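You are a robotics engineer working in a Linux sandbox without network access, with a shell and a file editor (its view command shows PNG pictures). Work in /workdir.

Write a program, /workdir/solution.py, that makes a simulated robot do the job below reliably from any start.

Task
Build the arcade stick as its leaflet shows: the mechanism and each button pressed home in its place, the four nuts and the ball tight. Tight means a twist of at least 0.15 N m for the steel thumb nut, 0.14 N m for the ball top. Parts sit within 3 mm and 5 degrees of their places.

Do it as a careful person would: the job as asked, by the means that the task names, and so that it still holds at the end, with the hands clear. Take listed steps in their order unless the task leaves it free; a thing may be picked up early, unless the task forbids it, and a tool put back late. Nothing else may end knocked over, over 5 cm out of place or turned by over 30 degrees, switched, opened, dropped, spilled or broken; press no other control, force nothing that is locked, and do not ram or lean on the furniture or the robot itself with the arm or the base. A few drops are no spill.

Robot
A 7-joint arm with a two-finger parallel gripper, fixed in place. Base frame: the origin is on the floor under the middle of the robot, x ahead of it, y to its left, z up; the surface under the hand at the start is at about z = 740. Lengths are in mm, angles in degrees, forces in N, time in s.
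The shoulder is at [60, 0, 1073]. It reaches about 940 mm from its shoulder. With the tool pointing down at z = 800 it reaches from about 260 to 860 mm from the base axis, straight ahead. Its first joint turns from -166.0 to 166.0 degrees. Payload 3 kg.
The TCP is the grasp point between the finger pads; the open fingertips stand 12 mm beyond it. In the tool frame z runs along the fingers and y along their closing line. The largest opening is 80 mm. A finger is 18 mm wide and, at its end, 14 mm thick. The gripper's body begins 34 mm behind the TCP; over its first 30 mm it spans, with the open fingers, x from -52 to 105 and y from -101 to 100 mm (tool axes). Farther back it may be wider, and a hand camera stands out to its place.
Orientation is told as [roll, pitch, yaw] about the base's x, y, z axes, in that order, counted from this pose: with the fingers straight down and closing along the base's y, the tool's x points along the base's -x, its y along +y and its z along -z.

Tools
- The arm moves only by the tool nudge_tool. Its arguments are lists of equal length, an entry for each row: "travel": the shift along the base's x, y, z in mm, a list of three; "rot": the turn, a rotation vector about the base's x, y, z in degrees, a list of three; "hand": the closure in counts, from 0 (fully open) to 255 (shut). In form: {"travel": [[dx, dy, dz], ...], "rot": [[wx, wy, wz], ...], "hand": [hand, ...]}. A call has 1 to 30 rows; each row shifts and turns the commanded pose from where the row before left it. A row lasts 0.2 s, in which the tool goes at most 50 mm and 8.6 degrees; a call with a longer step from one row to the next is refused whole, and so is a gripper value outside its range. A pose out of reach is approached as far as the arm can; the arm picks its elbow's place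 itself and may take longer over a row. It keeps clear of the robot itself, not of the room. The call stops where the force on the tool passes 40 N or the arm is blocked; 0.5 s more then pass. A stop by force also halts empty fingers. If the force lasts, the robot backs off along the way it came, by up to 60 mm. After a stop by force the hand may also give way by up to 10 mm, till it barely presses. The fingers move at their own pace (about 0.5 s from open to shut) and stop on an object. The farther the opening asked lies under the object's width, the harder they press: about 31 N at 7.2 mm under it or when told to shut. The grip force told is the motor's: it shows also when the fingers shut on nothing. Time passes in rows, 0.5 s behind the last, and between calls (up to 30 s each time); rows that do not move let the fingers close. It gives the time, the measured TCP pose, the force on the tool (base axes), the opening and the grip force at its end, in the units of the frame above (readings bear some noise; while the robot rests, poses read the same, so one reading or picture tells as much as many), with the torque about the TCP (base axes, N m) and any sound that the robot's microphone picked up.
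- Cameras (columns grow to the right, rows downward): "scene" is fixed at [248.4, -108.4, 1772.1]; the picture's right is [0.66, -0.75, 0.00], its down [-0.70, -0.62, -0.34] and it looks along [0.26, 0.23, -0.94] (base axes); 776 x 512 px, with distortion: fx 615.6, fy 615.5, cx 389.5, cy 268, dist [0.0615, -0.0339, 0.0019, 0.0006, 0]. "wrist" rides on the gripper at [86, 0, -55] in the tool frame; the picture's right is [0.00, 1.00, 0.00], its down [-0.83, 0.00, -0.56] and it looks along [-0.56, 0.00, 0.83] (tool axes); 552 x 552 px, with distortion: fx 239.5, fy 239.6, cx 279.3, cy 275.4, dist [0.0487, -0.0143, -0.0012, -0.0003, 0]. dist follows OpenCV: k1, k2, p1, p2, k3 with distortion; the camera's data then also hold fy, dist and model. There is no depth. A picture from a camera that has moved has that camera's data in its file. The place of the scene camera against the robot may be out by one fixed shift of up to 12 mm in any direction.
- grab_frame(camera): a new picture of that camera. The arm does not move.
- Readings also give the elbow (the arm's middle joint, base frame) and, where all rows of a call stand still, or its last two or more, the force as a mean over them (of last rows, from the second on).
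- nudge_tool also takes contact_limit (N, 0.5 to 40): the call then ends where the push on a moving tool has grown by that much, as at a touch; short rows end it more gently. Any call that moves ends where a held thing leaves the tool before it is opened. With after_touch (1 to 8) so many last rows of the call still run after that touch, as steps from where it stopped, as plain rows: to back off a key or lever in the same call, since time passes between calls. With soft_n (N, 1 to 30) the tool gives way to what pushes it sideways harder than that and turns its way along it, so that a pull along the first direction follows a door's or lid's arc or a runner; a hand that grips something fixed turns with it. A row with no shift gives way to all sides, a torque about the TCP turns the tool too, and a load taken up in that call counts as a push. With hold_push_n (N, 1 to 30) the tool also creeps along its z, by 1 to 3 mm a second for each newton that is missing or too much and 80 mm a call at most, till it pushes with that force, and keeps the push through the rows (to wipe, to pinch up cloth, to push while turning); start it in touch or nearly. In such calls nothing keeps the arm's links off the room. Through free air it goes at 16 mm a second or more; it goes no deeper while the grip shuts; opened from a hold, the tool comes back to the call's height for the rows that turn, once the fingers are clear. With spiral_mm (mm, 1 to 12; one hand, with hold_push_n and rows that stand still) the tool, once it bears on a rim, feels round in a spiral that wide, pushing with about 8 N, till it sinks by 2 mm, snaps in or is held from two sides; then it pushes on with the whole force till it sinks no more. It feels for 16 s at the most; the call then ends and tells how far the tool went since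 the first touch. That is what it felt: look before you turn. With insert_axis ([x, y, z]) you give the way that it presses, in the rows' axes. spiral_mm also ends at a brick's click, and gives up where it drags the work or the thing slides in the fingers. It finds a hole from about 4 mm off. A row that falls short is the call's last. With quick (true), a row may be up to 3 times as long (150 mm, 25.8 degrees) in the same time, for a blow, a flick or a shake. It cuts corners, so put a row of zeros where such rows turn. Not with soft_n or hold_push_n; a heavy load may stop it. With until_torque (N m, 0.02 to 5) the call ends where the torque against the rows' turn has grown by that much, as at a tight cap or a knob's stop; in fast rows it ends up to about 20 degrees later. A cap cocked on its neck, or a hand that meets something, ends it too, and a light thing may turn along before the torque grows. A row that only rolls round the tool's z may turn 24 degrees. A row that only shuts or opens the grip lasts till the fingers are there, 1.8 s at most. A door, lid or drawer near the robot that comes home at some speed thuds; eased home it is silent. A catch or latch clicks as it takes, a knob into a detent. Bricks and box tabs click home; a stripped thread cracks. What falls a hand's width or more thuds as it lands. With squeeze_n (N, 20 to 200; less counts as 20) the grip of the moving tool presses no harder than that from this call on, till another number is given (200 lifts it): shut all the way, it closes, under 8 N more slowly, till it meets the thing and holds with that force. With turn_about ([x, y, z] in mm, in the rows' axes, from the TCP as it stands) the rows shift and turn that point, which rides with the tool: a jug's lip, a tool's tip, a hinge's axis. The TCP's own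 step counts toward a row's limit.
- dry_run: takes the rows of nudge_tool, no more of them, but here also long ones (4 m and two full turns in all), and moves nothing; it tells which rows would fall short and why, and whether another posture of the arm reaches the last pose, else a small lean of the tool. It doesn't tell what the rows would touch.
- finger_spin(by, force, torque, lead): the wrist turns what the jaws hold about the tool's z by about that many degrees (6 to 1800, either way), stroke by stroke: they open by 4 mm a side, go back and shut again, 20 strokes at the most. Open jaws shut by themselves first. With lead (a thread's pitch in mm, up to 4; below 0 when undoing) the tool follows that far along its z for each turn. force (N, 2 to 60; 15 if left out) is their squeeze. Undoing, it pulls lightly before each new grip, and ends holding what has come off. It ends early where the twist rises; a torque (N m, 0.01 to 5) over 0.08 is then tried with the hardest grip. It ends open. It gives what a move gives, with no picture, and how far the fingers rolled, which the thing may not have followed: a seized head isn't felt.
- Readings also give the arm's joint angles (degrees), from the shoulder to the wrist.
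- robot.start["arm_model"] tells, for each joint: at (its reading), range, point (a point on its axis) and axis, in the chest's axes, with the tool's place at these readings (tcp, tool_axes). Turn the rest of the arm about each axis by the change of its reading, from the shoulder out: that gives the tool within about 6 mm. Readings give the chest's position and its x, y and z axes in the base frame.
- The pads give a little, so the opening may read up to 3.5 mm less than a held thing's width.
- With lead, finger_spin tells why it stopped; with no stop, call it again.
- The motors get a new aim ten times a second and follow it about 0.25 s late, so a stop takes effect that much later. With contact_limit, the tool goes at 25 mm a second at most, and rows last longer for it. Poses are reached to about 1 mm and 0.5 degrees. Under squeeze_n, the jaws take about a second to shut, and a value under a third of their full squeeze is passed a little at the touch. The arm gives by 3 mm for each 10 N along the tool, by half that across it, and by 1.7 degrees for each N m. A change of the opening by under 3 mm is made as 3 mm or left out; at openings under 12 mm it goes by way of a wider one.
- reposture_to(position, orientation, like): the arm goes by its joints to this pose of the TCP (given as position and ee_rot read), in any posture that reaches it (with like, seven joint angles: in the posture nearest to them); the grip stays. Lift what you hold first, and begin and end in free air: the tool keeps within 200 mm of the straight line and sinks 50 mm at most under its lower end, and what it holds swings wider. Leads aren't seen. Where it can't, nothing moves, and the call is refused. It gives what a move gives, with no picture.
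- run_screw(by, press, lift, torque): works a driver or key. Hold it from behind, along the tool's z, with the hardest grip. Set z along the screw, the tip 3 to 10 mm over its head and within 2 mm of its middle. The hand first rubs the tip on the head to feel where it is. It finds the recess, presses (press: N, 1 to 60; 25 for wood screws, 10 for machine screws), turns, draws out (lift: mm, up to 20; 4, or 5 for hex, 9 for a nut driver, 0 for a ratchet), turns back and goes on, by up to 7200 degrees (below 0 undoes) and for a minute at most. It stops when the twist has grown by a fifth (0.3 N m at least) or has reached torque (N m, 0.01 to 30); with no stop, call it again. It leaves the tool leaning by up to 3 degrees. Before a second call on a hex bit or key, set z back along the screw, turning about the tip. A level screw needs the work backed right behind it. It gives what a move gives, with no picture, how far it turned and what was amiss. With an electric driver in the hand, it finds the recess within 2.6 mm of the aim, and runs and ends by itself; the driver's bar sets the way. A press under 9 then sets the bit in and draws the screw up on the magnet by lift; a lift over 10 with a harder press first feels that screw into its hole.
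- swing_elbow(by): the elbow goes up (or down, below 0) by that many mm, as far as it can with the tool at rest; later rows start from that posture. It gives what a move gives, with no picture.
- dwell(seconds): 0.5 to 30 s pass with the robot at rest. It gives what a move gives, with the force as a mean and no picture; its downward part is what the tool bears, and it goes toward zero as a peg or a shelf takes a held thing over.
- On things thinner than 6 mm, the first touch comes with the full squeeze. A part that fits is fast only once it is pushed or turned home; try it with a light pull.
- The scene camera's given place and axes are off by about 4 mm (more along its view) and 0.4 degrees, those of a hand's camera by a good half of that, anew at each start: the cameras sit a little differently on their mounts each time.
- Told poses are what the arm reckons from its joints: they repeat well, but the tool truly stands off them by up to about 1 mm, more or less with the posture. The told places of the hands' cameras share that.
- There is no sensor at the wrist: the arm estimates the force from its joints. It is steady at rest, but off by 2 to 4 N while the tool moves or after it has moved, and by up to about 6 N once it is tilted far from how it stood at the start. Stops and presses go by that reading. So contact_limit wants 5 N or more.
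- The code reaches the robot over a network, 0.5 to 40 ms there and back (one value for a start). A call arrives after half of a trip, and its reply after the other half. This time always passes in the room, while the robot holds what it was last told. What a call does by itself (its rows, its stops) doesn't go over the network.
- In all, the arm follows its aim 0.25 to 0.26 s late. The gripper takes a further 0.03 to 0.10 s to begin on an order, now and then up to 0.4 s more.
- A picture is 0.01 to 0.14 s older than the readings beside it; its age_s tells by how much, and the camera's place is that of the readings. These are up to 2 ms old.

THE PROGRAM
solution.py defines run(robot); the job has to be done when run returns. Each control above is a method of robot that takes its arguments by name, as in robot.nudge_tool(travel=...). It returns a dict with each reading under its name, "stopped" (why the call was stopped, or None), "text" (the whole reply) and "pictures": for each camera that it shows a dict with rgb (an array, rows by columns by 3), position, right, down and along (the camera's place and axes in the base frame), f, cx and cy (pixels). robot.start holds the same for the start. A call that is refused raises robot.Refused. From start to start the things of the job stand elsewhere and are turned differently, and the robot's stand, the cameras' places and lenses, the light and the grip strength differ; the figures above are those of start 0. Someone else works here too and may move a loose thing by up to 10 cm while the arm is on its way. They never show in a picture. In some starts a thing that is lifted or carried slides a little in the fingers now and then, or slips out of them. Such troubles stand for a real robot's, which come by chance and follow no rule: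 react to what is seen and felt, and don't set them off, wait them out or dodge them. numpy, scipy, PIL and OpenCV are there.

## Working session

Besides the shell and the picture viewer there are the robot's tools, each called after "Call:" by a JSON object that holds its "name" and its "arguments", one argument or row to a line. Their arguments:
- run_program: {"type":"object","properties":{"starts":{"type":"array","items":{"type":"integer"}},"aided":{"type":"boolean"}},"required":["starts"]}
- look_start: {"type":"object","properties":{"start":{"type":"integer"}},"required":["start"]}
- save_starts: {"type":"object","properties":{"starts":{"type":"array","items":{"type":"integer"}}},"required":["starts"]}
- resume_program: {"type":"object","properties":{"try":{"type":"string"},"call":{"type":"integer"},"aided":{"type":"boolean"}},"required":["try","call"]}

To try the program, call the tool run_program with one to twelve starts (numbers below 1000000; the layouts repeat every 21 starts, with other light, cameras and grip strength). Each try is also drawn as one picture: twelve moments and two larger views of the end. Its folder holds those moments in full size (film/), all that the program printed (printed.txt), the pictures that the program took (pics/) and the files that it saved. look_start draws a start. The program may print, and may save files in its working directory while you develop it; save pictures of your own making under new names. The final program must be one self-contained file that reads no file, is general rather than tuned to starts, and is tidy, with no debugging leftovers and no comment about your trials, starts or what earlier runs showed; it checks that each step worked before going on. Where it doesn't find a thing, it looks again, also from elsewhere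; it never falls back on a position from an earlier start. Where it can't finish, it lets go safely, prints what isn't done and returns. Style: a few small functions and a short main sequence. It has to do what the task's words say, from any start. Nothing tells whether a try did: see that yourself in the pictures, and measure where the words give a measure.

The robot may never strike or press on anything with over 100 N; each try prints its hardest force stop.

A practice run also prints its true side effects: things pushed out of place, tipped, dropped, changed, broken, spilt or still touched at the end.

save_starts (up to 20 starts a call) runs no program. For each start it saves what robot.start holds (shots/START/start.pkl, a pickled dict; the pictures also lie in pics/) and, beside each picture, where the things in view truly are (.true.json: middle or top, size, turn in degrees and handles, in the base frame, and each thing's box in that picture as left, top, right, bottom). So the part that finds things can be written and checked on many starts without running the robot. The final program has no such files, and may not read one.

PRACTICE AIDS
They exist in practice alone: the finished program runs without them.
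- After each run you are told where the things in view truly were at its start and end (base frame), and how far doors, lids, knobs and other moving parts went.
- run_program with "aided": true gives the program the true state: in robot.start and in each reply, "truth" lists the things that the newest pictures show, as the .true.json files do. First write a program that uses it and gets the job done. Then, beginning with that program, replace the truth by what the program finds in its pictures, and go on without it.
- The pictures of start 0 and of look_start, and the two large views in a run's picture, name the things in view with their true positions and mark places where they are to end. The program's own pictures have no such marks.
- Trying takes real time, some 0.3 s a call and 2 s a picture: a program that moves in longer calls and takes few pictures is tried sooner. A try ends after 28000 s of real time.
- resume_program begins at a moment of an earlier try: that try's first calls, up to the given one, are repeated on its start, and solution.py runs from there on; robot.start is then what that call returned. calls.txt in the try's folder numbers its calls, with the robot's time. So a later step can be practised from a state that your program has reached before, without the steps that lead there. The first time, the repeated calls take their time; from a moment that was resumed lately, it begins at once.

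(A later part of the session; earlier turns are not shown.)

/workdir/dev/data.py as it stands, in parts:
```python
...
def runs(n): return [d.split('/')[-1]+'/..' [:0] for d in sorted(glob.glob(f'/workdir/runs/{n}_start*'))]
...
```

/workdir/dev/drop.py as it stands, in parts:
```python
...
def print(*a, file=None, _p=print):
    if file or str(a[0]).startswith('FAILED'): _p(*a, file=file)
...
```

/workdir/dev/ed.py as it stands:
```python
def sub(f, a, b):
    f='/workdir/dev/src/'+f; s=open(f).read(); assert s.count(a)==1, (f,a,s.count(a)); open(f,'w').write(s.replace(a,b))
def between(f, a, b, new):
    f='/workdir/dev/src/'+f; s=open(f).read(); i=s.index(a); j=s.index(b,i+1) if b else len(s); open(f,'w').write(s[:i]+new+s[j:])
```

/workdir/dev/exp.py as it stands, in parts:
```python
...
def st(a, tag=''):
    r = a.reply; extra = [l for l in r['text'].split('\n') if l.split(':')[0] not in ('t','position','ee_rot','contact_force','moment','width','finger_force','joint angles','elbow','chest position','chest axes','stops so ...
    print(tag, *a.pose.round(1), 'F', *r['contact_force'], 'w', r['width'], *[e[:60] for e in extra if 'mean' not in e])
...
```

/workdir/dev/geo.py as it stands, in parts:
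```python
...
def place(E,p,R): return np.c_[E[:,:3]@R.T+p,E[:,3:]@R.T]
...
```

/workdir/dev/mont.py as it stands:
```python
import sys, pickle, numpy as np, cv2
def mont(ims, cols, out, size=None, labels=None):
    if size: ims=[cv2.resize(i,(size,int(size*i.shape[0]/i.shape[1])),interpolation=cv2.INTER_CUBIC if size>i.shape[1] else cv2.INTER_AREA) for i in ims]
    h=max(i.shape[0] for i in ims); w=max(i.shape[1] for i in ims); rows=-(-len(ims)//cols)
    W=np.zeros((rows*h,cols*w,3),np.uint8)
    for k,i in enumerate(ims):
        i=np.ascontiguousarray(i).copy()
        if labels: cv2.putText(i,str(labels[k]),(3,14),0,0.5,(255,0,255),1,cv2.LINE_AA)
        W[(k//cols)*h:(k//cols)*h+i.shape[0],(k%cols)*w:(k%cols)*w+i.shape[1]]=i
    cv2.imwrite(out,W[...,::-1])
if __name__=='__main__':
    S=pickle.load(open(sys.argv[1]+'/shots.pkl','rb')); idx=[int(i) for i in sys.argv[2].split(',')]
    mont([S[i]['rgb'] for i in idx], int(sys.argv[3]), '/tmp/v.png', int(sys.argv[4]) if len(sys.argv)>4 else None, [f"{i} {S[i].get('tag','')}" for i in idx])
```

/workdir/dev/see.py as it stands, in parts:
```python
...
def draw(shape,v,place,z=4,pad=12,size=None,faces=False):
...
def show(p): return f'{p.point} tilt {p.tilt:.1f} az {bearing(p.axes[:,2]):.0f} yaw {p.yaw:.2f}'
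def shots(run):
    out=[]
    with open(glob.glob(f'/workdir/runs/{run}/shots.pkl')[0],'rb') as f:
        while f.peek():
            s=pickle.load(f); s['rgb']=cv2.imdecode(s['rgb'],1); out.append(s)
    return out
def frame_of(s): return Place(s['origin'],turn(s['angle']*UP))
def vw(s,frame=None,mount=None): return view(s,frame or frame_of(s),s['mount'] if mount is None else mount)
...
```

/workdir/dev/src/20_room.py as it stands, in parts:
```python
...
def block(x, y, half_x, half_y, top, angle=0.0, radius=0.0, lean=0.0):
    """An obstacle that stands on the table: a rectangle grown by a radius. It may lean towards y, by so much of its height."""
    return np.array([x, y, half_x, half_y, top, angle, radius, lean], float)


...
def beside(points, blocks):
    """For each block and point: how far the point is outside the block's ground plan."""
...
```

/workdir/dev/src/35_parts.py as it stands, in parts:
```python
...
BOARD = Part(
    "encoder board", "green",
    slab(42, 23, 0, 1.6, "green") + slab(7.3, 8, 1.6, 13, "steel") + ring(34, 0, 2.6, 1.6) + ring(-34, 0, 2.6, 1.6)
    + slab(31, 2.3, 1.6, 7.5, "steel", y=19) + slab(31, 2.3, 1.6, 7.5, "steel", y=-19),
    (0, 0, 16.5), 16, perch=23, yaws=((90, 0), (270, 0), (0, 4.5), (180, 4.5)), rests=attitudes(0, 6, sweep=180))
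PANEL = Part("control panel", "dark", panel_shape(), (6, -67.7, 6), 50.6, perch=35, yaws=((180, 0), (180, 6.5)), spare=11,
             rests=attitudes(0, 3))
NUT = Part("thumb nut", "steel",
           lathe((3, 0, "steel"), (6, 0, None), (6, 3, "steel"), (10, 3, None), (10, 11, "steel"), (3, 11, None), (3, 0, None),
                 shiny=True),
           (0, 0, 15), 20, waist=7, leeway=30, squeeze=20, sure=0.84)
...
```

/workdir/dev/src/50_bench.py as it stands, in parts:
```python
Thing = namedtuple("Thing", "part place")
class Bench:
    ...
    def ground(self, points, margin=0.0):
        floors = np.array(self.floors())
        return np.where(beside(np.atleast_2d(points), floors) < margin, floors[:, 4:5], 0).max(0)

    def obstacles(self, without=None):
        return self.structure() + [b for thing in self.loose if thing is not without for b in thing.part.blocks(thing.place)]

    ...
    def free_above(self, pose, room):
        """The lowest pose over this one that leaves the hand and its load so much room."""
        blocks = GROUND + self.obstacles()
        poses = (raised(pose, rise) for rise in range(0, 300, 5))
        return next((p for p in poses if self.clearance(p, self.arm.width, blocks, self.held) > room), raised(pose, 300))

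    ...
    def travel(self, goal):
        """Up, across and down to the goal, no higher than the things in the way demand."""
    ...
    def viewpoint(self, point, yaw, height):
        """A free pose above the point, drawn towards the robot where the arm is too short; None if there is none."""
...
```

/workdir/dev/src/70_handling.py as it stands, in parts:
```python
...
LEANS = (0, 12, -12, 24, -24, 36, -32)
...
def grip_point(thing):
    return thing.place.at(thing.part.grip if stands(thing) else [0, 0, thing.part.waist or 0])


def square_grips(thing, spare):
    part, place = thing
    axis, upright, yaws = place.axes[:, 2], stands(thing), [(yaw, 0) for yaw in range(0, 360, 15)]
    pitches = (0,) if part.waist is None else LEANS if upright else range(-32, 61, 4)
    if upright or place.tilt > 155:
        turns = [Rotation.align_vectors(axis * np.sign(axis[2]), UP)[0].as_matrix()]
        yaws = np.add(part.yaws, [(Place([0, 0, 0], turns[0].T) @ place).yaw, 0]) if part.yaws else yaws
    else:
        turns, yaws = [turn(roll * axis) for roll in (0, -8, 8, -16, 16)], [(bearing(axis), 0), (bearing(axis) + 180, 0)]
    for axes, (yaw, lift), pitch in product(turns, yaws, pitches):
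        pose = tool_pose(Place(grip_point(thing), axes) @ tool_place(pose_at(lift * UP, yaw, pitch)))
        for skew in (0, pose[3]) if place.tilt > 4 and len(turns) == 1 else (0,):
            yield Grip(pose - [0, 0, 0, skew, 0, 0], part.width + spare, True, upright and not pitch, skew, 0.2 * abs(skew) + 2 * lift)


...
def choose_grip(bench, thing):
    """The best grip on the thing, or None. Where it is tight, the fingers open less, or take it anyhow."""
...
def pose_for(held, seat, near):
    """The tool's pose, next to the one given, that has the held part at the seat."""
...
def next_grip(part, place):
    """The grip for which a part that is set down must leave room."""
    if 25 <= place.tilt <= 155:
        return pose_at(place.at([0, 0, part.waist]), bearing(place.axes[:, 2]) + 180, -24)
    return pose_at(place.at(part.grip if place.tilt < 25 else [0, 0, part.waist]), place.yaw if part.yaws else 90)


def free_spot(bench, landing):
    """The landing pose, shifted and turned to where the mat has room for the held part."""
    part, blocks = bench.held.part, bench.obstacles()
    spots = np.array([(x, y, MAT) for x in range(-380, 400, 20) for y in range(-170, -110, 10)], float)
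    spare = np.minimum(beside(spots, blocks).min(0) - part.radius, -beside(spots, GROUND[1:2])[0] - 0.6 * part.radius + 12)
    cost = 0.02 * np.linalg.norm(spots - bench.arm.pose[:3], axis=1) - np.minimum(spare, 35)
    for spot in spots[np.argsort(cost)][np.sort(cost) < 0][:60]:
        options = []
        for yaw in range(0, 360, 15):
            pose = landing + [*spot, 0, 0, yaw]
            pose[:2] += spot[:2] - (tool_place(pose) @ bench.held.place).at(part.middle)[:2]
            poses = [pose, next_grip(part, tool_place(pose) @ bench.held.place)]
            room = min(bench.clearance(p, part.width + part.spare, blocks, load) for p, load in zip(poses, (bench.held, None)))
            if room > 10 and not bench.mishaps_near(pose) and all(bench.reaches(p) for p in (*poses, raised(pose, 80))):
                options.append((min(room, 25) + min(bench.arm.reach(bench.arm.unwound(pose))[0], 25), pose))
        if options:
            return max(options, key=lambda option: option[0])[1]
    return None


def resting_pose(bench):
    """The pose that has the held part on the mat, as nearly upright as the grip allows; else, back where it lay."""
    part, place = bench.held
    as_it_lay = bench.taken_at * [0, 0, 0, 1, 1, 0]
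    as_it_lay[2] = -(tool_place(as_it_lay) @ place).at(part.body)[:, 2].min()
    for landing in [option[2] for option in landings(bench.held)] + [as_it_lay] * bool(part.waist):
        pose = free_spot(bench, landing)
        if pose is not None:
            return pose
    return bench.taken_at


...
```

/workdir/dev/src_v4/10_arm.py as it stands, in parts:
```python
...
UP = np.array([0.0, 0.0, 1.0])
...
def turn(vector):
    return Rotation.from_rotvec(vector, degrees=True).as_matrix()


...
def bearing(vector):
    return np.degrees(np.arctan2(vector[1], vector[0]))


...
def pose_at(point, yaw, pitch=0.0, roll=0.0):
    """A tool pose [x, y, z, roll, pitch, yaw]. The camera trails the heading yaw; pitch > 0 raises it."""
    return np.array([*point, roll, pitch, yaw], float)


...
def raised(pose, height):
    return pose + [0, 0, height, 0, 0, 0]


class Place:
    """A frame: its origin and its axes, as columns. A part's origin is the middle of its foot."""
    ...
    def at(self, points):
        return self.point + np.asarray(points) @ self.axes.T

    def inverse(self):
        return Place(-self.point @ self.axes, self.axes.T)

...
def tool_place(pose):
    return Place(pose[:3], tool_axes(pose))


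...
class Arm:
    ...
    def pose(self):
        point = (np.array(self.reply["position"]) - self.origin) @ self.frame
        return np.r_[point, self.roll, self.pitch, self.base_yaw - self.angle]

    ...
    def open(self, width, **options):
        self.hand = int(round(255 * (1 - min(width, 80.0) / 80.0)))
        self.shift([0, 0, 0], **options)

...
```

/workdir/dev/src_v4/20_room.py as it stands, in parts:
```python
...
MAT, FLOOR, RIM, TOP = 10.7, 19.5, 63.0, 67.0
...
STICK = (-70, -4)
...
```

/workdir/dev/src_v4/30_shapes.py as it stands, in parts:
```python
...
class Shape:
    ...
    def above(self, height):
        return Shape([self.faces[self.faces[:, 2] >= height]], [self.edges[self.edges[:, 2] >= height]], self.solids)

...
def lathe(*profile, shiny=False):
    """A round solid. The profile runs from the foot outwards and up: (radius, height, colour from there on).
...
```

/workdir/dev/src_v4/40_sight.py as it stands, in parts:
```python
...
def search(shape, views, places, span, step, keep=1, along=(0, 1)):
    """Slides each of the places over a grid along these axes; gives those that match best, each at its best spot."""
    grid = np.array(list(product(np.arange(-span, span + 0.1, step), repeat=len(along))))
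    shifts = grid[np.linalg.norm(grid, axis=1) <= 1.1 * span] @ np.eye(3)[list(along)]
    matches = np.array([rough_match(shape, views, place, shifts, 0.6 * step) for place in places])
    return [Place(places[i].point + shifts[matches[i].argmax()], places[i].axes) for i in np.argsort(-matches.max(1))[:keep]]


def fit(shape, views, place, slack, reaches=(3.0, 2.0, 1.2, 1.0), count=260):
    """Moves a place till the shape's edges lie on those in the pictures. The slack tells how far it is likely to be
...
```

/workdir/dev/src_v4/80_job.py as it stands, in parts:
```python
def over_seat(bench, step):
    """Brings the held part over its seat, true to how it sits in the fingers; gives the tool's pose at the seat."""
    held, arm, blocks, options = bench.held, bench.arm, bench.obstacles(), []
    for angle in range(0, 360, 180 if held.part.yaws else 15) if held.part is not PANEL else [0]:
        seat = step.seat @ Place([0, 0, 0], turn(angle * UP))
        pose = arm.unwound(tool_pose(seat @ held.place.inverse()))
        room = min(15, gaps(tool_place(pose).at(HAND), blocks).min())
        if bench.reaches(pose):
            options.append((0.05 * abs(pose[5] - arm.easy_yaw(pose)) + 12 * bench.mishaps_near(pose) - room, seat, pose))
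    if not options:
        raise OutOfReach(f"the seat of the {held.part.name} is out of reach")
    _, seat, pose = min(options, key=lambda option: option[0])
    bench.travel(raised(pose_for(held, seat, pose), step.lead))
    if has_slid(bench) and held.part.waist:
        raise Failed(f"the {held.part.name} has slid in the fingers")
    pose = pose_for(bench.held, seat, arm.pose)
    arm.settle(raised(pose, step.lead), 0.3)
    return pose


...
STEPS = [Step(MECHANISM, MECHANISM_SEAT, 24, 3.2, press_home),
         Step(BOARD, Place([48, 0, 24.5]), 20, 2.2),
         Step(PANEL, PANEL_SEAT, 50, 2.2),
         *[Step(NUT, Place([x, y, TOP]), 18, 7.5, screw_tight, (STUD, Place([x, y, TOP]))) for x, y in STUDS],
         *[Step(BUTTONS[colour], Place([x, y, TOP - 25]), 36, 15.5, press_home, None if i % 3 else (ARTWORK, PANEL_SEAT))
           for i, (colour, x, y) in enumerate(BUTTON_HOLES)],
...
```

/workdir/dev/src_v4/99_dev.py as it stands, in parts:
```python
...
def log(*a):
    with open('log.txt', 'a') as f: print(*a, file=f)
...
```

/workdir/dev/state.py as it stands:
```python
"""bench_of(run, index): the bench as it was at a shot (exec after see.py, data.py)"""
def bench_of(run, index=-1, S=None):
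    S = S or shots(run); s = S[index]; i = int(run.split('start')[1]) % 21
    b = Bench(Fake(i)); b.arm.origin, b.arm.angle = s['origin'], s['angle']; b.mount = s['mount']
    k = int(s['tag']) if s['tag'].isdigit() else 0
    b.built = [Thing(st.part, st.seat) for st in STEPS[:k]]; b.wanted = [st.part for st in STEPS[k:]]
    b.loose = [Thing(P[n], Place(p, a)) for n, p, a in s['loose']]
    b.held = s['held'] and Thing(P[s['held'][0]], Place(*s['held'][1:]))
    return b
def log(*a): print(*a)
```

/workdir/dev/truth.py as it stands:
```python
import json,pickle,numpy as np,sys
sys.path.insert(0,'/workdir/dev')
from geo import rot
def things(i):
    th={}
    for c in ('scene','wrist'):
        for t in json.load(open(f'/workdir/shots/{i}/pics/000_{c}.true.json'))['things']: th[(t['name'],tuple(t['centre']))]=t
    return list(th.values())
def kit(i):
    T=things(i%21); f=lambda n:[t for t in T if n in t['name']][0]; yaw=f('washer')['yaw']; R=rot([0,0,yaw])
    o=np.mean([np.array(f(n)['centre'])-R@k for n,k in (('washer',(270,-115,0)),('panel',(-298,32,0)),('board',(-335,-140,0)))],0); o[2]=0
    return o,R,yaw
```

```bash
cd /workdir; cat > /tmp/e.py <<'E'
exec(open('/workdir/dev/ed.py').read())
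sub('35_parts.py', "(180, 6.5)", "(180, 5.5)")
between('70_handling.py', '    if 25 <= place.tilt <= 155:\n        return pose_at(place.at([0, 0, part.waist])', 'def free_spot', '''    point = grip_point(Thing(part, place))
    if 25 <= place.tilt <= 155:
        return pose_at(point, bearing(place.axes[:, 2]) + 180, -24)
    return pose_at(point, place.yaw if part.yaws else 90)


''')
sub('70_handling.py', "[as_it_lay] * bool(part.waist)", "[as_it_lay] * (part is not PANEL)")
sub('80_job.py', """    bench.travel(raised(pose_for(held, seat, pose), step.lead))
""", """    above = raised(pose_for(held, seat, pose), step.lead)
    if held.part is NUT and above[1] > 0 > arm.pose[1]:     # it would fall through the open holes, so it goes round them
        bench.travel(np.r_[above[0], -110, above[2:]])
    bench.travel(above)
""")
E
python3 /tmp/e.py; cat > /tmp/a.py <<'E'
exec(open('/workdir/dev/see.py').read()); exec(open('/workdir/dev/data.py').read()); exec(open('/workdir/dev/state.py').read())
for s,tag,name in ((12,'2','control panel'),(8,'2','control panel'),(9,'2','control panel'),(14,'2','control panel'),(15,'2','control panel'),(16,'1','encoder board'),(2,'1','encoder board'),(13,'16','dust washer'),(5,'15','shaft sleeve')):
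    run=f'043_start{s}'; S=shots(run); idx=[i for i,x in enumerate(S) if x['tag']==tag]; i=idx[min(len(idx)-1,14)] if s not in (5,) else idx[-1]
    b=bench_of(run,i,S); b.held=None; b.leaflet=block(-20,270,213,100,310,0,lean=.45)
    if s in (13,5): b.built=[Thing(st.part,st.seat) for st in STEPS[:4]]
    for t in b.loose:
        if t.part.name==name:
            g=choose_grip(b,t); print(s,show(t.place),g and (g.pose,g.straight,round(g.cost),g.skew))
            if g: print('    free above',b.free_above(g.pose,10)[2]-g.pose[2])
    if s==5:
        pt=np.array([589,52,7.]); print([b.viewpoint(pt,y,62) for y in range(0,360,30)])
E
python3 /tmp/a.py
```

```text
12 [-167.56   14.63   63.12] tilt 22.7 az -179 yaw 0.94 (array([-163.24,  -53.01,   71.  ,    0.  ,   22.66, -179.07]), True, -105, np.float64(0.024283803890844884))
    free above 35.0
8 [-226.74   25.77   45.18] tilt 14.7 az -180 yaw -0.04 (array([-222.49,  -41.94,   52.45,   -0.05,   14.66,  179.98]), True, -103, 0)
    free above 34.99999999999999
9 [-156.61   18.59   57.22] tilt 18.3 az 173 yaw 0.82 (array([-152.67,  -48.76,   67.38,    0.  ,   18.2 , -179.9 ]), True, -104, np.float64(2.190595437010099))
    free above 30.0
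14 [-155.79   17.39   55.36] tilt 18.2 az 173 yaw 1.27 (array([-151.41,  -49.88,   65.89,    0.  ,   18.  , -179.55]), True, -103, np.float64(2.5267880898582695))
    free above 30.0
15 [-232.85   25.57   43.84] tilt 14.1 az -180 yaw 0.24 (array([-228.2 ,  -42.11,   51.11,   -0.01,   14.1 , -179.76]), True, -103, 0)
    free above 29.999999999999993
16 [-197.7   -86.93   10.7 ] tilt 0.0 az 102 yaw 179.82 None
2 [-201.4   -91.82   10.7 ] tilt 0.0 az 11 yaw 171.50 None
13 [ 263.33 -110.53   23.4 ] tilt 42.1 az 170 yaw 7.26 (array([ 257.38, -109.51,   30.07,    0.  ,   42.01,  166.34]), True, -102, np.float64(-3.476465262415243))
    free above 10.0
5 [588.25  32.26   9.95] tilt 97.5 az 89 yaw -48.08 (array([588.7 ,  52.13,  15.61,   0.  , -12.  ,  15.  ]), False, 188, 0.0)
    free above 10.0
[array([573.87,  32.1 ,  69.  ,   0.  ,   0.  ,   0.  ]), array([573.87,  32.1 ,  69.  ,   0.  ,   0.  ,  30.  ]), array([543.62,  -7.71,  69.  ,   0.  ,   0.  ,  60.  ]), array([543.62,  -7.71,  69.  ,   0.  ,   0.  ,  90.  ]), array([543.62,  -7.71,  69.  ,   0.  ,   0.  , 120.  ]), array([543.62,  -7.71,  69.  ,   0.  ,   0.  , 150.  ]), array([528.49, -27.62,  69.  ,   0.  ,   0.  , 180.  ]), array([543.62,  -7.71,  69.  ,   0.  ,   0.  , 210.  ]), array([543.62,  -7.71,  69.  ,   0.  ,   0.  , 240.  ]), None, array([543.62,  -7.71,  69.  ,   0.  ,   0.  , 300.  ]), array([573.87,  32.1 ,  69.  ,   0.  ,   0.  , 330.  ])]
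```

```bash
cd /workdir; cat > /tmp/e.py <<'E'
exec(open('/workdir/dev/ed.py').read())
sub('70_handling.py', "pitches = (0,) if part.waist is None else LEANS if upright else range(-32, 61, 4)", "pitches = LEANS if upright and part.height > 5 else range(-32, 61, 4) if part.waist else (0,)")
E
python3 /tmp/e.py; cat > /tmp/a.py <<'E'
exec(open('/workdir/dev/see.py').read()); exec(open('/workdir/dev/data.py').read()); exec(open('/workdir/dev/state.py').read())
for s,tag,name in ((16,'1','encoder board'),(2,'1','encoder board')):
    run=f'043_start{s}'; S=shots(run); idx=[i for i,x in enumerate(S) if x['tag']==tag]; i=idx[min(len(idx)-1,14)] if s not in (5,) else idx[-1]
    b=bench_of(run,i,S); b.held=None; b.leaflet=block(-20,270,213,100,310,0,lean=.45)
    for t in b.loose:
        if t.part.name==name:
            g=choose_grip(b,t); print(s,show(t.place),g and (g.pose,g.straight,round(g.cost),g.skew))
            if g:
                b.held=Thing(BOARD,tool_place(g.pose).inverse()@t.place); b.loose=[o for o in b.loose if o is not t]; b.taken_at=g.pose
                print('    rest',resting_pose(b)); b.held=None
# map of grippability of a flat board
rng=np.random.default_rng(0)
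for y in range(20,-161,-15):
    row=''
    for x in range(-330,111,15):
        t=Thing(BOARD,Place([x,y,0],turn(rng.uniform(-25,25)*UP))); pts=t.place.at(BOARD.body); t=Thing(BOARD,Place(b.ground(t.place.point)[0]*UP)@t.place)
        b.loose=[o for o in b.loose if o.part is PANEL]
        if beside(pts,b.obstacles()).min()<0: row+=' .'; continue
        b.loose.append(t); g=choose_grip(b,t); row+=' X' if not g else ' s' if g.straight else ' l'
    print(y,row)
E
python3 /tmp/a.py
```

```text
16 [-197.7   -86.93   10.7 ] tilt 0.0 az 102 yaw 179.82 (array([-197.7 ,  -86.93,   27.7 ,    0.  ,   36.  ,  -90.18]), False, 150, 0)
    rest [-200.  -140.    27.7    0.    36.   255. ]
2 [-201.4   -91.82   10.7 ] tilt 0.0 az 11 yaw 171.50 (array([-201.4 ,  -91.82,   27.32,   -0.  ,   24.  ,  -98.5 ]), False, 146, 0)
    rest [-180.   -150.     27.32   -0.     24.    285.  ]
20  . . . . . . . . . . . . . . . . . . . . . . . . . . . . . .
5  . . . . . . . . . . . . . . . . . . . . . . . . l . . . . .
-10  . . . . . . . . . . . . . . . . . . . . . . X . s . . . . .
-25  . . . . . . . . . . . . . . . . . . . . . . . . . . . . . .
-40  . . . . . . . . . . . . . . . . . . . . . . . X X s X . . .
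-55  . . . . . . . . . . . . . . . . . . . . . . . . . . . . . .
-70  . . . . . . . . . . . . . . . . . . . . . . . . . . . . . .
-85  . . . . . . . . . . . . . . . . . . . . . . . . . . . . . .
-100  . . . . . s s s s s s . . . . . . . . . . . . . . . . . . .
-115  . . . . . s s s s s s . . s . . l . l . l . s l l l . . l .
-130  . . . . . s s s s s s s s s s s s s s l s s l l s s l s s s
-145  . . . . . s s s s s s s s s s s s s s l l s s s s s s s s s
-160  . . . . . s s s s s s s s s s s s s s s s s s s s s s s s s
```

```bash
cd /workdir; cat > /tmp/a.py <<'E'
exec(open('/workdir/dev/see.py').read()); exec(open('/workdir/dev/data.py').read()); exec(open('/workdir/dev/state.py').read())
run='043_start2'; S=shots(run); b=bench_of(run,-1,S); b.held=None; b.leaflet=block(-20,270,213,100,310,0,lean=.45)
for yaw in (0,-12,-25,15):
  print('yaw',yaw)
  for y in range(20,-55,-12):
    row=''
    for x in range(-20,81,10):
        t=Thing(BOARD,Place([x,y,FLOOR],turn(yaw*UP))); pts=t.place.at(BOARD.body)
        b.loose=[o for o in b.loose if o.part is PANEL]
        hit=beside(pts,b.obstacles()).min(1)<0; ob=np.array(b.obstacles())
        if (ob[hit,4]>40).any(): row+=' .'; continue
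        if hit.any(): t=Thing(BOARD,Place([x,y,33],t.place.axes))
        b.loose.append(t); g=choose_grip(b,t); row+=(' X' if not g else ' s' if g.straight else ' l')
    print('%4d'%y,row)
E
python3 /tmp/a.py
```

```text
yaw 0
  20  . . s s s s s s s s .
   8  . . X s s l s s s s .
  -4  . . l s s s s s s s .
 -16  . . s s s s s s s s .
 -28  . . s s s s s s s s .
 -40  . . s s s s s s s . .
 -52  . . s l X X X X X . .
yaw -12
  20  . . . s s s s s s s .
   8  . . . s s s s s s X .
  -4  . . . s s s s s s s .
 -16  . . . s s s s s s s .
 -28  . . . s s s s s s s .
 -40  . . X X X X X X X . .
 -52  . . . . . . . . . . .
yaw -25
  20  . . . s s s s s s s .
   8  . . . s s s s s s X .
  -4  . . . s s s s s s s .
 -16  . . . s s s s s s s .
 -28  . . . s s s s s s X .
 -40  . . . . . . . . . . .
 -52  . . . . . . . . . . .
yaw 15
  20  . . . s s s s s s s .
   8  . . . s s s s s s s .
  -4  . . . s s X s s s s .
 -16  . . . s s s s s s s .
 -28  . . . s s s s s s s .
 -40  . . . s s s s s s s .
 -52  . . . . . . . . . . .
```

```bash
cd /workdir; cat > /tmp/a.py <<'E'
import re,glob,numpy as np,pickle
for d in sorted(glob.glob('/workdir/runs/04[23]_start*')):
    L=open(d+'/log.txt').read(); steps=re.split(r'\nstep ',L)[1:]
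    w=[[float(x) for x in re.findall(r'wring \S+ \S+ = (\S+)',s)] for s in steps if 'thumb nut' in s.split('\n')[0]]
    b=[[float(x) for x in re.findall(r'wring \S+ \S+ = (\S+)',s)] for s in steps if 'ball top' in s.split('\n')[0]]
    ff=re.findall(r'finger_force[^0-9]*([0-9.]+)',open(d+'/calls.txt').read())
    if any(w): print(d[-11:],[round(float(np.mean(x)),2) for x in w if x],'all',round(np.mean(sum(w,[])),3),'ball',b, max(map(float,ff)) if ff else None)
E
python3 /tmp/a.py; sed -n 300,303p runs/042_start1/calls.txt | cut -c1-300
```

```text
/042_start1 [0.21, 0.1, 0.12, 0.11] all 0.134 ball [[0.21]] None
042_start11 [0.14, 0.15, 0.12, 0.14] all 0.139 ball [[0.4]] None
042_start41 [0.09, 0.1, 0.12, 0.16] all 0.116 ball [[0.03, 0.16, 0.25]] None
042_start42 [0.16, 0.15, 0.19, 0.18] all 0.172 ball [[0.46]] None
042_start44 [0.14, 0.17, 0.13, 0.2] all 0.159 ball [[0.4]] None
042_start45 [0.1, 0.17, 0.14, 0.04] all 0.087 ball [[0.3]] None
042_start46 [0.1, 0.13, 0.28, 0.1] all 0.15 ball [[0.59]] None
042_start49 [0.1, 0.13, 0.21, 0.14] all 0.142 ball [[0.03, 0.21]] None
042_start51 [0.13, 0.15, 0.16, 0.19] all 0.158 ball [] None
042_start57 [0.14, 0.18, 0.11, 0.18] all 0.154 ball [[0.01, 0.0, 0.33]] None
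042_start58 [0.16, 0.15, 0.14, 0.17] all 0.152 ball [] None
/043_start1 [0.11] all 0.112 ball [[0.38]] None
043_start13 [0.2] all 0.2 ball [[0.02, 0.02, 0.53, -0.08, 0.04, 0.2, 0.01, 0.07, 0.39, 0.01, 0.03, 0.5]] None
043_start20 [0.14] all 0.145 ball [[0.3]] None
/043_start5 [0.14] all 0.135 ball [[0.6]] None
/043_start7 [0.15] all 0.15 ball [[0.48]] None
300 741.0 s nudge_tool
301 742.5 s nudge_tool
302 744.1 s nudge_tool
303 745.7 s nudge_tool
```

```bash
cd /workdir; awk '/^step 17 /{p=1} p' runs/043_start13/log.txt | cut -c1-190 | head -90
```

```text
step 17 ball top call 1126 t 2235.1 wall 04:26:33 cpu 1092
  examine ball top 0.96 0.96 4 [ 377.9 -166.7   11.7] T0.1 az-163 yaw-0.1 [0.4 0.2 0.9]
   ball votes 0.4 1.0
  take ball top [ 377.9 -166.7   10.7] T0.0 az0 yaw0.0 (array([ 377.9, -166.7,   29.2,    0. ,    0. ,  105. ]), 47, -106)
   poised 0.96 1
   held 0.94  0.93 [-1.   0.9 -0.4] [ 0.1  0.  -0.2] w 33.2 true [-0.4  0.4  0. ] T0/0
   lowered 6.5 [-0.4  0.1] [-1.4, -1.9, 7.4] False
   ~ nudge_tool ['heard: pop']
   push [-69.8  -4.6 120. ] [-0.7, 0.1, 7.3] the tool went since the first touch: [0.2, -1.7, -1.3] | heard: pop
   lowered 5.2 [1.1 0.5] [-3.3, 0.7, 11.7] False
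   ~ nudge_tool ['heard: snap']
   ~ finger_spin ['heard: pop']
   spin [-68.3  -5.6 117.2] heard: pop | fingers rolled: 190.0 | strokes: 2 | stopped: it has come off its thread and is still held 17.5
   wring 0.02 0.0 = 0.02 [-70.6  -5.4 115. ]
   spin [-68.8  -5.6 115.3] fingers rolled: 930.0 | strokes: 6 0.1
   wring 0.09 0.07 = 0.02 [-70.3  -5.3 115. ]
   spin [-70.   -5.1 118.3] fingers rolled: 240.0 | strokes: 4 | stopped: the twist at the wrist rose to the torque asked for 0.0
   wring 0.73 0.2 = 0.53 [-70.6  -4.8 115.4]
  TROUBLE the mechanism came out of its clips [-70.7  -4.3 136.2   0.    0.1 291.8]  33.0
   set down 0 [-160.  -140.    29.2    0.     0.    45. ]
   stray 11
   held 0.87  0.96 [-1.6  0.2 -1.5] [ -0.  -11.7  -0. ] w 33.0 true [-1.3 -0.1 -0.8] T1/0
   touch -1.0
   ~ nudge_tool ['heard: snap']
   push [-70.   -3.7 116.1] [-1.5, -0.3, 22.4] heard: snap
  examine ball top 0.96 0.96 4 [-159.9 -139.7   11.5] T0.2 az55 yaw44.8 [ 0.2 -0.1  1.8]
   ball votes 0.7 0.8
  take ball top [-159.9 -139.7   10.7] T0.0 az0 yaw0.0 (array([-159.9, -139.7,   29.2,    0. ,    0. , -165. ]), 47, -106)
   poised 0.94 1
   held 0.94  0.93 [-0.5  0.4 -0.9] [-0.  -0.1  0.1] w 33.0 true [ 0.1 -0.2 -0.2] T0/0
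   lowered 4.7 [0.4 0.2] [0.4, -3.6, 3.4] False
   ~ finger_spin ['heard: pop']
   spin [-69.1  -4.6 116. ] heard: pop | fingers rolled: 720.0 | strokes: 6 | stopped: it has come off its thread and is still held 18.4
   ~ nudge_tool ['heard: snap']
   wring 0.14 0.22 = -0.08 [-70.3  -5.  115.5]
   ~ finger_spin ['heard: pop']
   spin [-69.5  -5.6 116.2] heard: pop | fingers rolled: 340.0 | strokes: 4 | stopped: it has come off its thread and is still held 17.8
   wring 0.13 0.09 = 0.04 [-70.7  -4.7 114.7]
   spin [-70.   -6.6 118.5] fingers rolled: 293.0 | strokes: 4 | stopped: the twist at the wrist rose to the torque asked for 0.1
   wring 0.45 0.25 = 0.2 [-70.3  -5.2 115.1]
  TROUBLE the mechanism came out of its clips [-70.8  -5.2 136.   -0.2  -0.2 292.1]  33.2
   set down 0 [-160.  -140.    29.2    0.     0.    45. ]
   held 0.92  0.95 [-1.   0.1 -1. ] [-0.1 -0.1 -0. ] w 33.2 true [-0.3  0.2 -0.7] T1/0
   touch -0.5
   ~ nudge_tool ['heard: snap']
   push [-69.6  -3.4 116.2] [-1.5, -2.0, 22.2] heard: snap
  examine ball top 0.97 0.97 4 [-160.1 -140.5   11.6] T0.1 az-44 yaw-0.2 [ 0.1 -0.3  1.4]
   ball votes 0.2 0.9
  take ball top [-160.1 -140.5   10.7] T0.0 az0 yaw0.0 (array([-160.1, -140.5,   29.2,    0. ,    0. , -165. ]), 47, -106)
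   poised 0.95 1
   held 0.95  0.93 [-0.5  0.6 -0.7] [-0.  -0.4 -0.1] w 33.2 true [ 0.  -0.2  0. ] T1/0
   ~ nudge_tool ['heard: pop']
   lowered 4.0 [ 0.4 -0.2] [-0.9, -1.5, 4.5] False
  TROUBLE the mechanism came out of its clips [-71.2  -5.5 136.3   0.1  -0.1 292. ]  33.4
   set down 0 [-160.  -140.    29.2    0.     0.    45. ]
   held 0.87  0.95 [-0.9  0.2 -2. ] [ 0.1 -6.7  0. ] w 33.4 true [-0.1 -0.6 -1.8] T0/0
   touch -1.1
   ~ nudge_tool ['heard: snap']
   push [-69.2  -3.6 116.3] [1.3, -1.9, 21.2] heard: snap
  examine ball top 0.97 0.97 4 [-160.5 -139.9   11.4] T0.0 az-28 yaw-0.1 [-0.4 -0.1  1.8]
   ball votes 0.4 0.7
  take ball top [-160.5 -139.9   10.7] T0.0 az0 yaw0.0 (array([-160.5, -139.9,   29.2,    0. ,    0. , -165. ]), 47, -106)
   poised 0.95 1
   held 0.95  0.94 [ 0.1  0.2 -0.3] [-0.1 -0.2 -0.1] w 33.4 true [ 1.2  0.  -0.4] T0/0
   ~ nudge_tool ['heard: pop']
   lowered 4.4 [-0.3  0.1] [-1.4, -1.0, 1.9] False
  TROUBLE the mechanism came out of its clips [-70.2  -5.2 136.2   0.    0.2 291.9]  33.2
   set down 0 [-160.  -140.    29.2    0.     0.    45. ]
   held 0.94  0.96 [-1.6  0.2 -0.5] [-0.  6.  0.] w 33.2 true [-0.1 -0.4  0.2] T0/0
   touch 0.1
   ~ nudge_tool ['heard: snap']
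   push [-69.1  -4.1 116.3] [-0.6, -2.7, 21.6] heard: snap
  examine ball top 0.97 0.97 4 [-160.9 -139.9   11.6] T0.0 az97 yaw-0.1 [-0.2  0.   0.8]
   ball votes 0.3 0.9
  take ball top [-160.9 -139.9   10.7] T0.0 az0 yaw0.0 (array([-160.9, -139.9,   29.2,    0. ,    0. , -165. ]), 47, -106)
   poised 0.95 1
   held 0.93  0.94 [-0.3  0.5 -0.9] [ 0.1  6.5 -0.2] w 33.2 true [0.5 0.4 0.1] T0/0
   lowered 4.1 [ 0.3 -0.2] [-1.3, -1.7, 3.3] False
   ~ finger_spin ['heard: pop']
   spin [-70.   -6.3 117.6] heard: pop | fingers rolled: 360.0 | strokes: 3 | stopped: it has come off its thread and is still held 18.4
   wring 0.31 0.3 = 0.01 [-70.8  -5.6 115.5]
   spin [-69.8  -6.3 114.4] fingers rolled: 930.0 | strokes: 6 0.0
   wring 0.23 0.16 = 0.07 [-69.9  -5.2 114.6]
   spin [-70.1  -5.1 117.7] fingers rolled: 85.0 | strokes: 3 | stopped: the twist at the wrist rose to the torque asked for 0.0
   wring 0.69 0.3 = 0.39 [-70.6  -4.8 115.3]
  TROUBLE the mechanism came out of its clips [-70.7  -5.2 136.2   0.1   0.1 291.7]  33.2
   set down 0 [-160.  -140.    29.2    0.     0.    45. ]
   stray 13
   held 0.90  0.95 [-0.3  0.4 -1.8] [ 0.  -0.9 -0.1] w 33.2 true [ 1.2 -0.2 -1.7] T0/0
   touch -1.1
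```

```bash
cd /workdir; for s in 1 7 20; do echo == $s; awk '/^step 17 /{p=1} p' runs/043_start$s/log.txt | grep -v "examine\|votes\|poised\|  take" | cut -c1-170 | head -40; done
```

```text
== 1
step 17 ball top call 714 t 1575.2 wall 04:19:34 cpu 939
   ~ nudge_tool ['heard: snap']
   push [-69.6  -3.3 115.1] [-0.7, -1.9, 21.3] heard: snap
   held 0.91  0.91 [ 0.8 -0.2 -0.4] [-0.1 -0.5  0. ] w 33.2 true [0.5 1.  0.2] T0/0
   ~ nudge_tool ['heard: pop']
   lowered 4.8 [-0.5 -0.5] [-3.0, -2.7, 4.9] False
   push [-71.1  -3.9 119.9] [0.9, -1.8, 8.2] the tool went since the first touch: [-1.3, 0.2, 1.0]
   lowered 5.6 [-1.8 -1. ] [0.3, -1.3, 11.7] False
  TROUBLE the mechanism came out of its clips [-69.6  -3.1 135.8  -0.2  -0.1 289.3]  32.5
   set down 0 [-140.  -150.    29.2    0.     0.    75. ]
   stray 17
   held 0.47 SLID 0.95 [ 0.   0.  -3.2] [-0.   0.3 -0.2] w 32.5 true [ 0.7  0.5 -2.2] T0/0
   set down 0 [-140.  -150.    26.     0.    -0.3   75. ]
   held 0.95  0.95 [ 0.2 -0.  -0.2] [-0.   0.9 -0.1] w 32.5 true [0.7 0.5 0.6] T0/0
   touch 0.7
   ~ nudge_tool ['heard: snap']
   push [-70.3  -4.3 114.9] [-2.2, -4.8, 22.5] heard: snap
   held 0.93  0.92 [ 0.6 -0.2 -0.3] [-0.  -0.1  0. ] w 32.5 true [0.5 0.3 0.5] T1/0
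   ~ nudge_tool ['heard: pop']
   lowered 4.8 [-0.8 -0. ] [-2.8, -0.7, 3.7] False
   ~ nudge_tool ['heard: snap']
   spin [-69.1  -3.2 116.5] fingers rolled: 1060.0 | strokes: 7 0.0
   spin [-69.1  -3.6 116.6] fingers rolled: 363.0 | strokes: 5 | stopped: the twist at the wrist rose to the torque asked for 0.1
   wring 0.19 -0.19 = 0.38 [-69.8  -2.8 115.3]
  at seat 0.95 [-0.1 -0.3  0.9] 0.2 -0.1
DONE 869 1953.5 snap
== 7
step 17 ball top call 732 t 1644.3 wall 04:21:47 cpu 1056
   set down 0 [ 164.3 -160.    30.9    0.    43.7    0. ]
   held 0.91  0.93 [-1.6 -0.5  1.1] [0.1 1.5 0.2] w 32.6 true [-0.9 -0.2  0.9] T44/0
   touch 3.6
   set down 0 [ 160.6 -160.    26.3    0.    23.6    0. ]
   held 0.93  0.95 [ 0.  -0.4 -1.2] [-0.  -2.6  0. ] w 33.1 true [-0.5 -1.2 -0.1] T42/0
   touch 1.9
   set down 0 [ 160.5 -160.    26.5    0.    22.5    0. ]
   held 0.67  0.95 [-1.8 -0.4 -1.5] [-0.  -1.2 -0. ] w 32.4 true [-1.7 -0.3  0.2] T10/0
   touch 2.0
   held 0.94  0.94 [-0.  0. -1.] [-0.1 -0.4  0.1] w 32.4 true [ 0.4  0.3 -0.3] T1/0
   lowered 5.8 [0.1 0.1] [-0.9, -1.6, 8.2] False
   ~ nudge_tool ['heard: pop']
   push [-69.9  -4.3 118.8] [1.7, 1.7, 8.9] the tool went since the first touch: [-1.8, 0.3, -1.9] | heard: pop
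   lowered 3.8 [-1.1 -0.9] [1.6, 1.2, 10.9] False
   ~ nudge_tool ['heard: snap']
   spin [-70.7  -4.1 116.2] fingers rolled: 1070.0 | strokes: 7 0.1
   spin [-70.8  -4.2 117.3] fingers rolled: 312.0 | strokes: 4 | stopped: the twist at the wrist rose to the torque asked for 0.0
   wring 0.57 0.09 = 0.48 [-68.9  -3.5 115.3]
  at seat 0.95 [-1.3 -0.9  1.7] 0.1 0.1
DONE 884 1981.5 snap
== 20
step 17 ball top call 732 t 1671.9 wall 04:16:10 cpu 930
   held 0.87  0.93 [-1.1  1.2 -0.5] [-0.   0.1 -0.1] w 32.8 true [-1.4  0.8 -0.5] T0/0
   ~ nudge_tool ['heard: pop']
   lowered 4.1 [-0.3  0.3] [-0.7, 1.8, 2.8] False
   ~ nudge_tool ['heard: snap']
   spin [-69.   -3.7 117.1] fingers rolled: 1060.0 | strokes: 7 0.1
   spin [-69.7  -4.  117.9] fingers rolled: 365.0 | strokes: 5 | stopped: the twist at the wrist rose to the torque asked for 0.0
   wring 0.26 -0.04 = 0.3 [-68.8  -4.5 115.4]
  at seat 0.91 [-0.6 -0.1  1.8] 0.1 0.0
DONE 788 1860.8 snap
```

```bash
cd /workdir; for d in runs/04[012]_start*; do if grep -q '^step 17' $d/log.txt; then echo -n "${d:5} "; awk '/^step 17 /{p=1} p' $d/log.txt | grep "heard\|lowered\|spin \[\|TROUBLE\|DONE" | sed -e "s/ *~ \(nudge_tool\|finger_spin\) \['heard: \(.*\)'\]/<\2>/" -e 's/ *lowered \([-0-9.]*\) \(\[[^]]*\]\).*/L\1\2/' -e 's/ *spin \(\[[^]]*\]\).*/S\1/' -e 's/ *push.*/P/' | cut -c1-40 | tr '\n' ' '; echo; fi; done
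```

```text
042_start1 <snap> P <pop> L4.2[ 0.  -0.4] <snap> S[-70.3  -4.2 115.3] S[-70.   -4.4 117.3] DONE 1013 2210.6 snap 
042_start11 <pop> L4.1[0.1 0.6] <snap> S[-69.2  -4.6 114.9] S[-69.6  -4.4 117.1] DONE 1022 2314.3 snap 
042_start41 L5.0[-0.7  0.1] S[-70.4  -4.5 115.2] <pop> S[-70.8  -4.8 117.5] <snap> S[-69.2  -5.  116.5] S[-69.9  -4.8 118.1] DONE 1102 2416.9 snap 
042_start42 <pop> L4.2[-0.1  0.3] <snap> S[-70.4  -3.9 115.1] S[-70.6  -4.4 116.9] DONE 854 1931.4 snap 
042_start44 L5.7[-0.2  0.8] S[-70.   -4.4 117.8]   TROUBLE the ball top is not on its thr L5.4[ 0.4 -1.1] S[-70.4  -5.3 119. ] S[-69.6  -4.8 117.6] <pop> <snap> DONE 1067 2316.1 snap 
042_start45 <pop> L4.2[ 0.3 -0.1] <snap> S[-69.8  -3.8 114.7] S[-69.8  -3.8 117.3] DONE 1129 2543.2 snap 
042_start46 <pop> L4.5[-0.3 -0.1] <snap> S[-71.3  -4.  116.2] S[-70.9  -4.  117.5] DONE 1028 2293.2 snap 
042_start49 L4.3[ 0.3 -0. ] <pop> S[-69.   -3.9 116.4] <snap> S[-69.3  -3.9 114.2] DONE 962 2103.1 snap 
042_start57 L3.9[-0.1  0. ] <pop> S[-70.1  -4.5 117.8] <snap> S[-70.1  -3.9 117.1] S[-70.   -3.9 117.6] DONE 984 2166.9 snap 
```

```bash
cd /workdir; cat > /tmp/a.py <<'E'
exec(open('/workdir/dev/see.py').read()); exec(open('/workdir/dev/data.py').read()); exec(open('/workdir/dev/state.py').read())
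TIP=lathe((0,0,None),(6.5,0,"black"),(6.5,26,"black"),(4.5,26,None),(4.5,27,None),(3,27,"steel"),(3,34,"steel"),(0,34,None))
ims=[]
for run in runs('042')+['043_start13','043_start1','043_start7','043_start20']:
    S=shots(run); out=[]
    for tag in ('15','16'):
        T=[s for s in S if s['tag']==tag][-2:]
        if len(T)<2 or T[0]['held']: continue
        V=[vw(s) for s in T]; place=Place([*STICK,69])
        seen,=search(TIP,V,[Place(r*UP)@place for r in (-1,0,1)],8,0.8); seen,m,_=fit(TIP,V,seen,(1.5,1.5,1,0,0,0))
        tr=[frame_of(T[0]).inverse().at(t['centre'])[:2]-STICK for t in T[0]['truth'] if 'sleeve' in t['name']]
        out.append(f"{m:.2f} {seen.point-place.point} true {tr[0] if tr else ''}")
        if tag=='15' and len(ims)<8: ims+= [draw(TIP,v,seen,size=330) for v in V]
    print(run,' | '.join(out))
mont(ims,4,'/tmp/v.png')
E
python3 /tmp/a.py
```

```text
042_start1 0.82 [ 0.2  -0.42  0.93] true [-0.69 -0.84] | 0.81 [ 0.37 -1.    1.16] true [ 0.02 -1.54]
042_start11 0.79 [ 0.72 -0.36  0.09] true [0.83 0.26] | 0.89 [ 1.05 -0.98 -0.23] true [ 1.55 -0.44]
042_start12 
042_start41 0.78 [ 0.33 -0.49 -0.56] true [-0.02 -0.59] | 0.89 [ 0.45 -0.04 -0.12] true [-0.02 -0.59]
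042_start42 0.79 [-0.11  0.34  0.05] true [-0.44  0.59] | 0.89 [-0.25  0.12  0.16] true [-0.44  0.59]
042_start44 0.77 [ 1.43 -0.58 -0.03] true [ 1.8  -2.33] | 0.87 [ 0.88 -2.03  0.51] true [ 1.8  -2.33]
042_start45 0.78 [0.07 0.12 0.2 ] true [-0.54  0.02] | 0.86 [-0.32  0.71  0.35] true [-0.54  0.02]
042_start46 0.80 [-0.33 -0.15  0.24] true [-1.11 -0.38] | 0.89 [-0.71 -0.6   0.42] true [-1.11 -0.38]
042_start49 0.80 [0.71 0.3  0.07] true [-0.8   0.46] | 0.87 [ 0.14 -0.15 -0.16] true [-0.8   0.46]
042_start51 
042_start57 0.77 [0.09 0.15 0.35] true [ 0.13 -0.05] | 0.86 [-0.21 -0.13  0.2 ] true [ 0.13 -0.05]
042_start58 
043_start13 0.80 [ 0.96 -0.93 -0.03] true [ 0.78 -0.69] | 0.00 [-8.  -3.2 -1. ] true [ 0.78 -0.69]
043_start1 0.80 [ 0.51  0.91 -0.15] true [-0.85 -0.01] | 0.82 [-0.52 -0.3   0.4 ] true [-1.56 -0.72]
043_start7 0.77 [-0.35 -0.36 -0.21] true [-0.76 -0.55] | 0.90 [ 0.14 -1.07 -0.16] true [-0.05 -1.25]
043_start20 0.76 [ 0.67  0.14 -0.62] true [-1.16 -0.45] | 0.84 [ 0.88 -0.48  0.33] true [-0.45  0.25]
```

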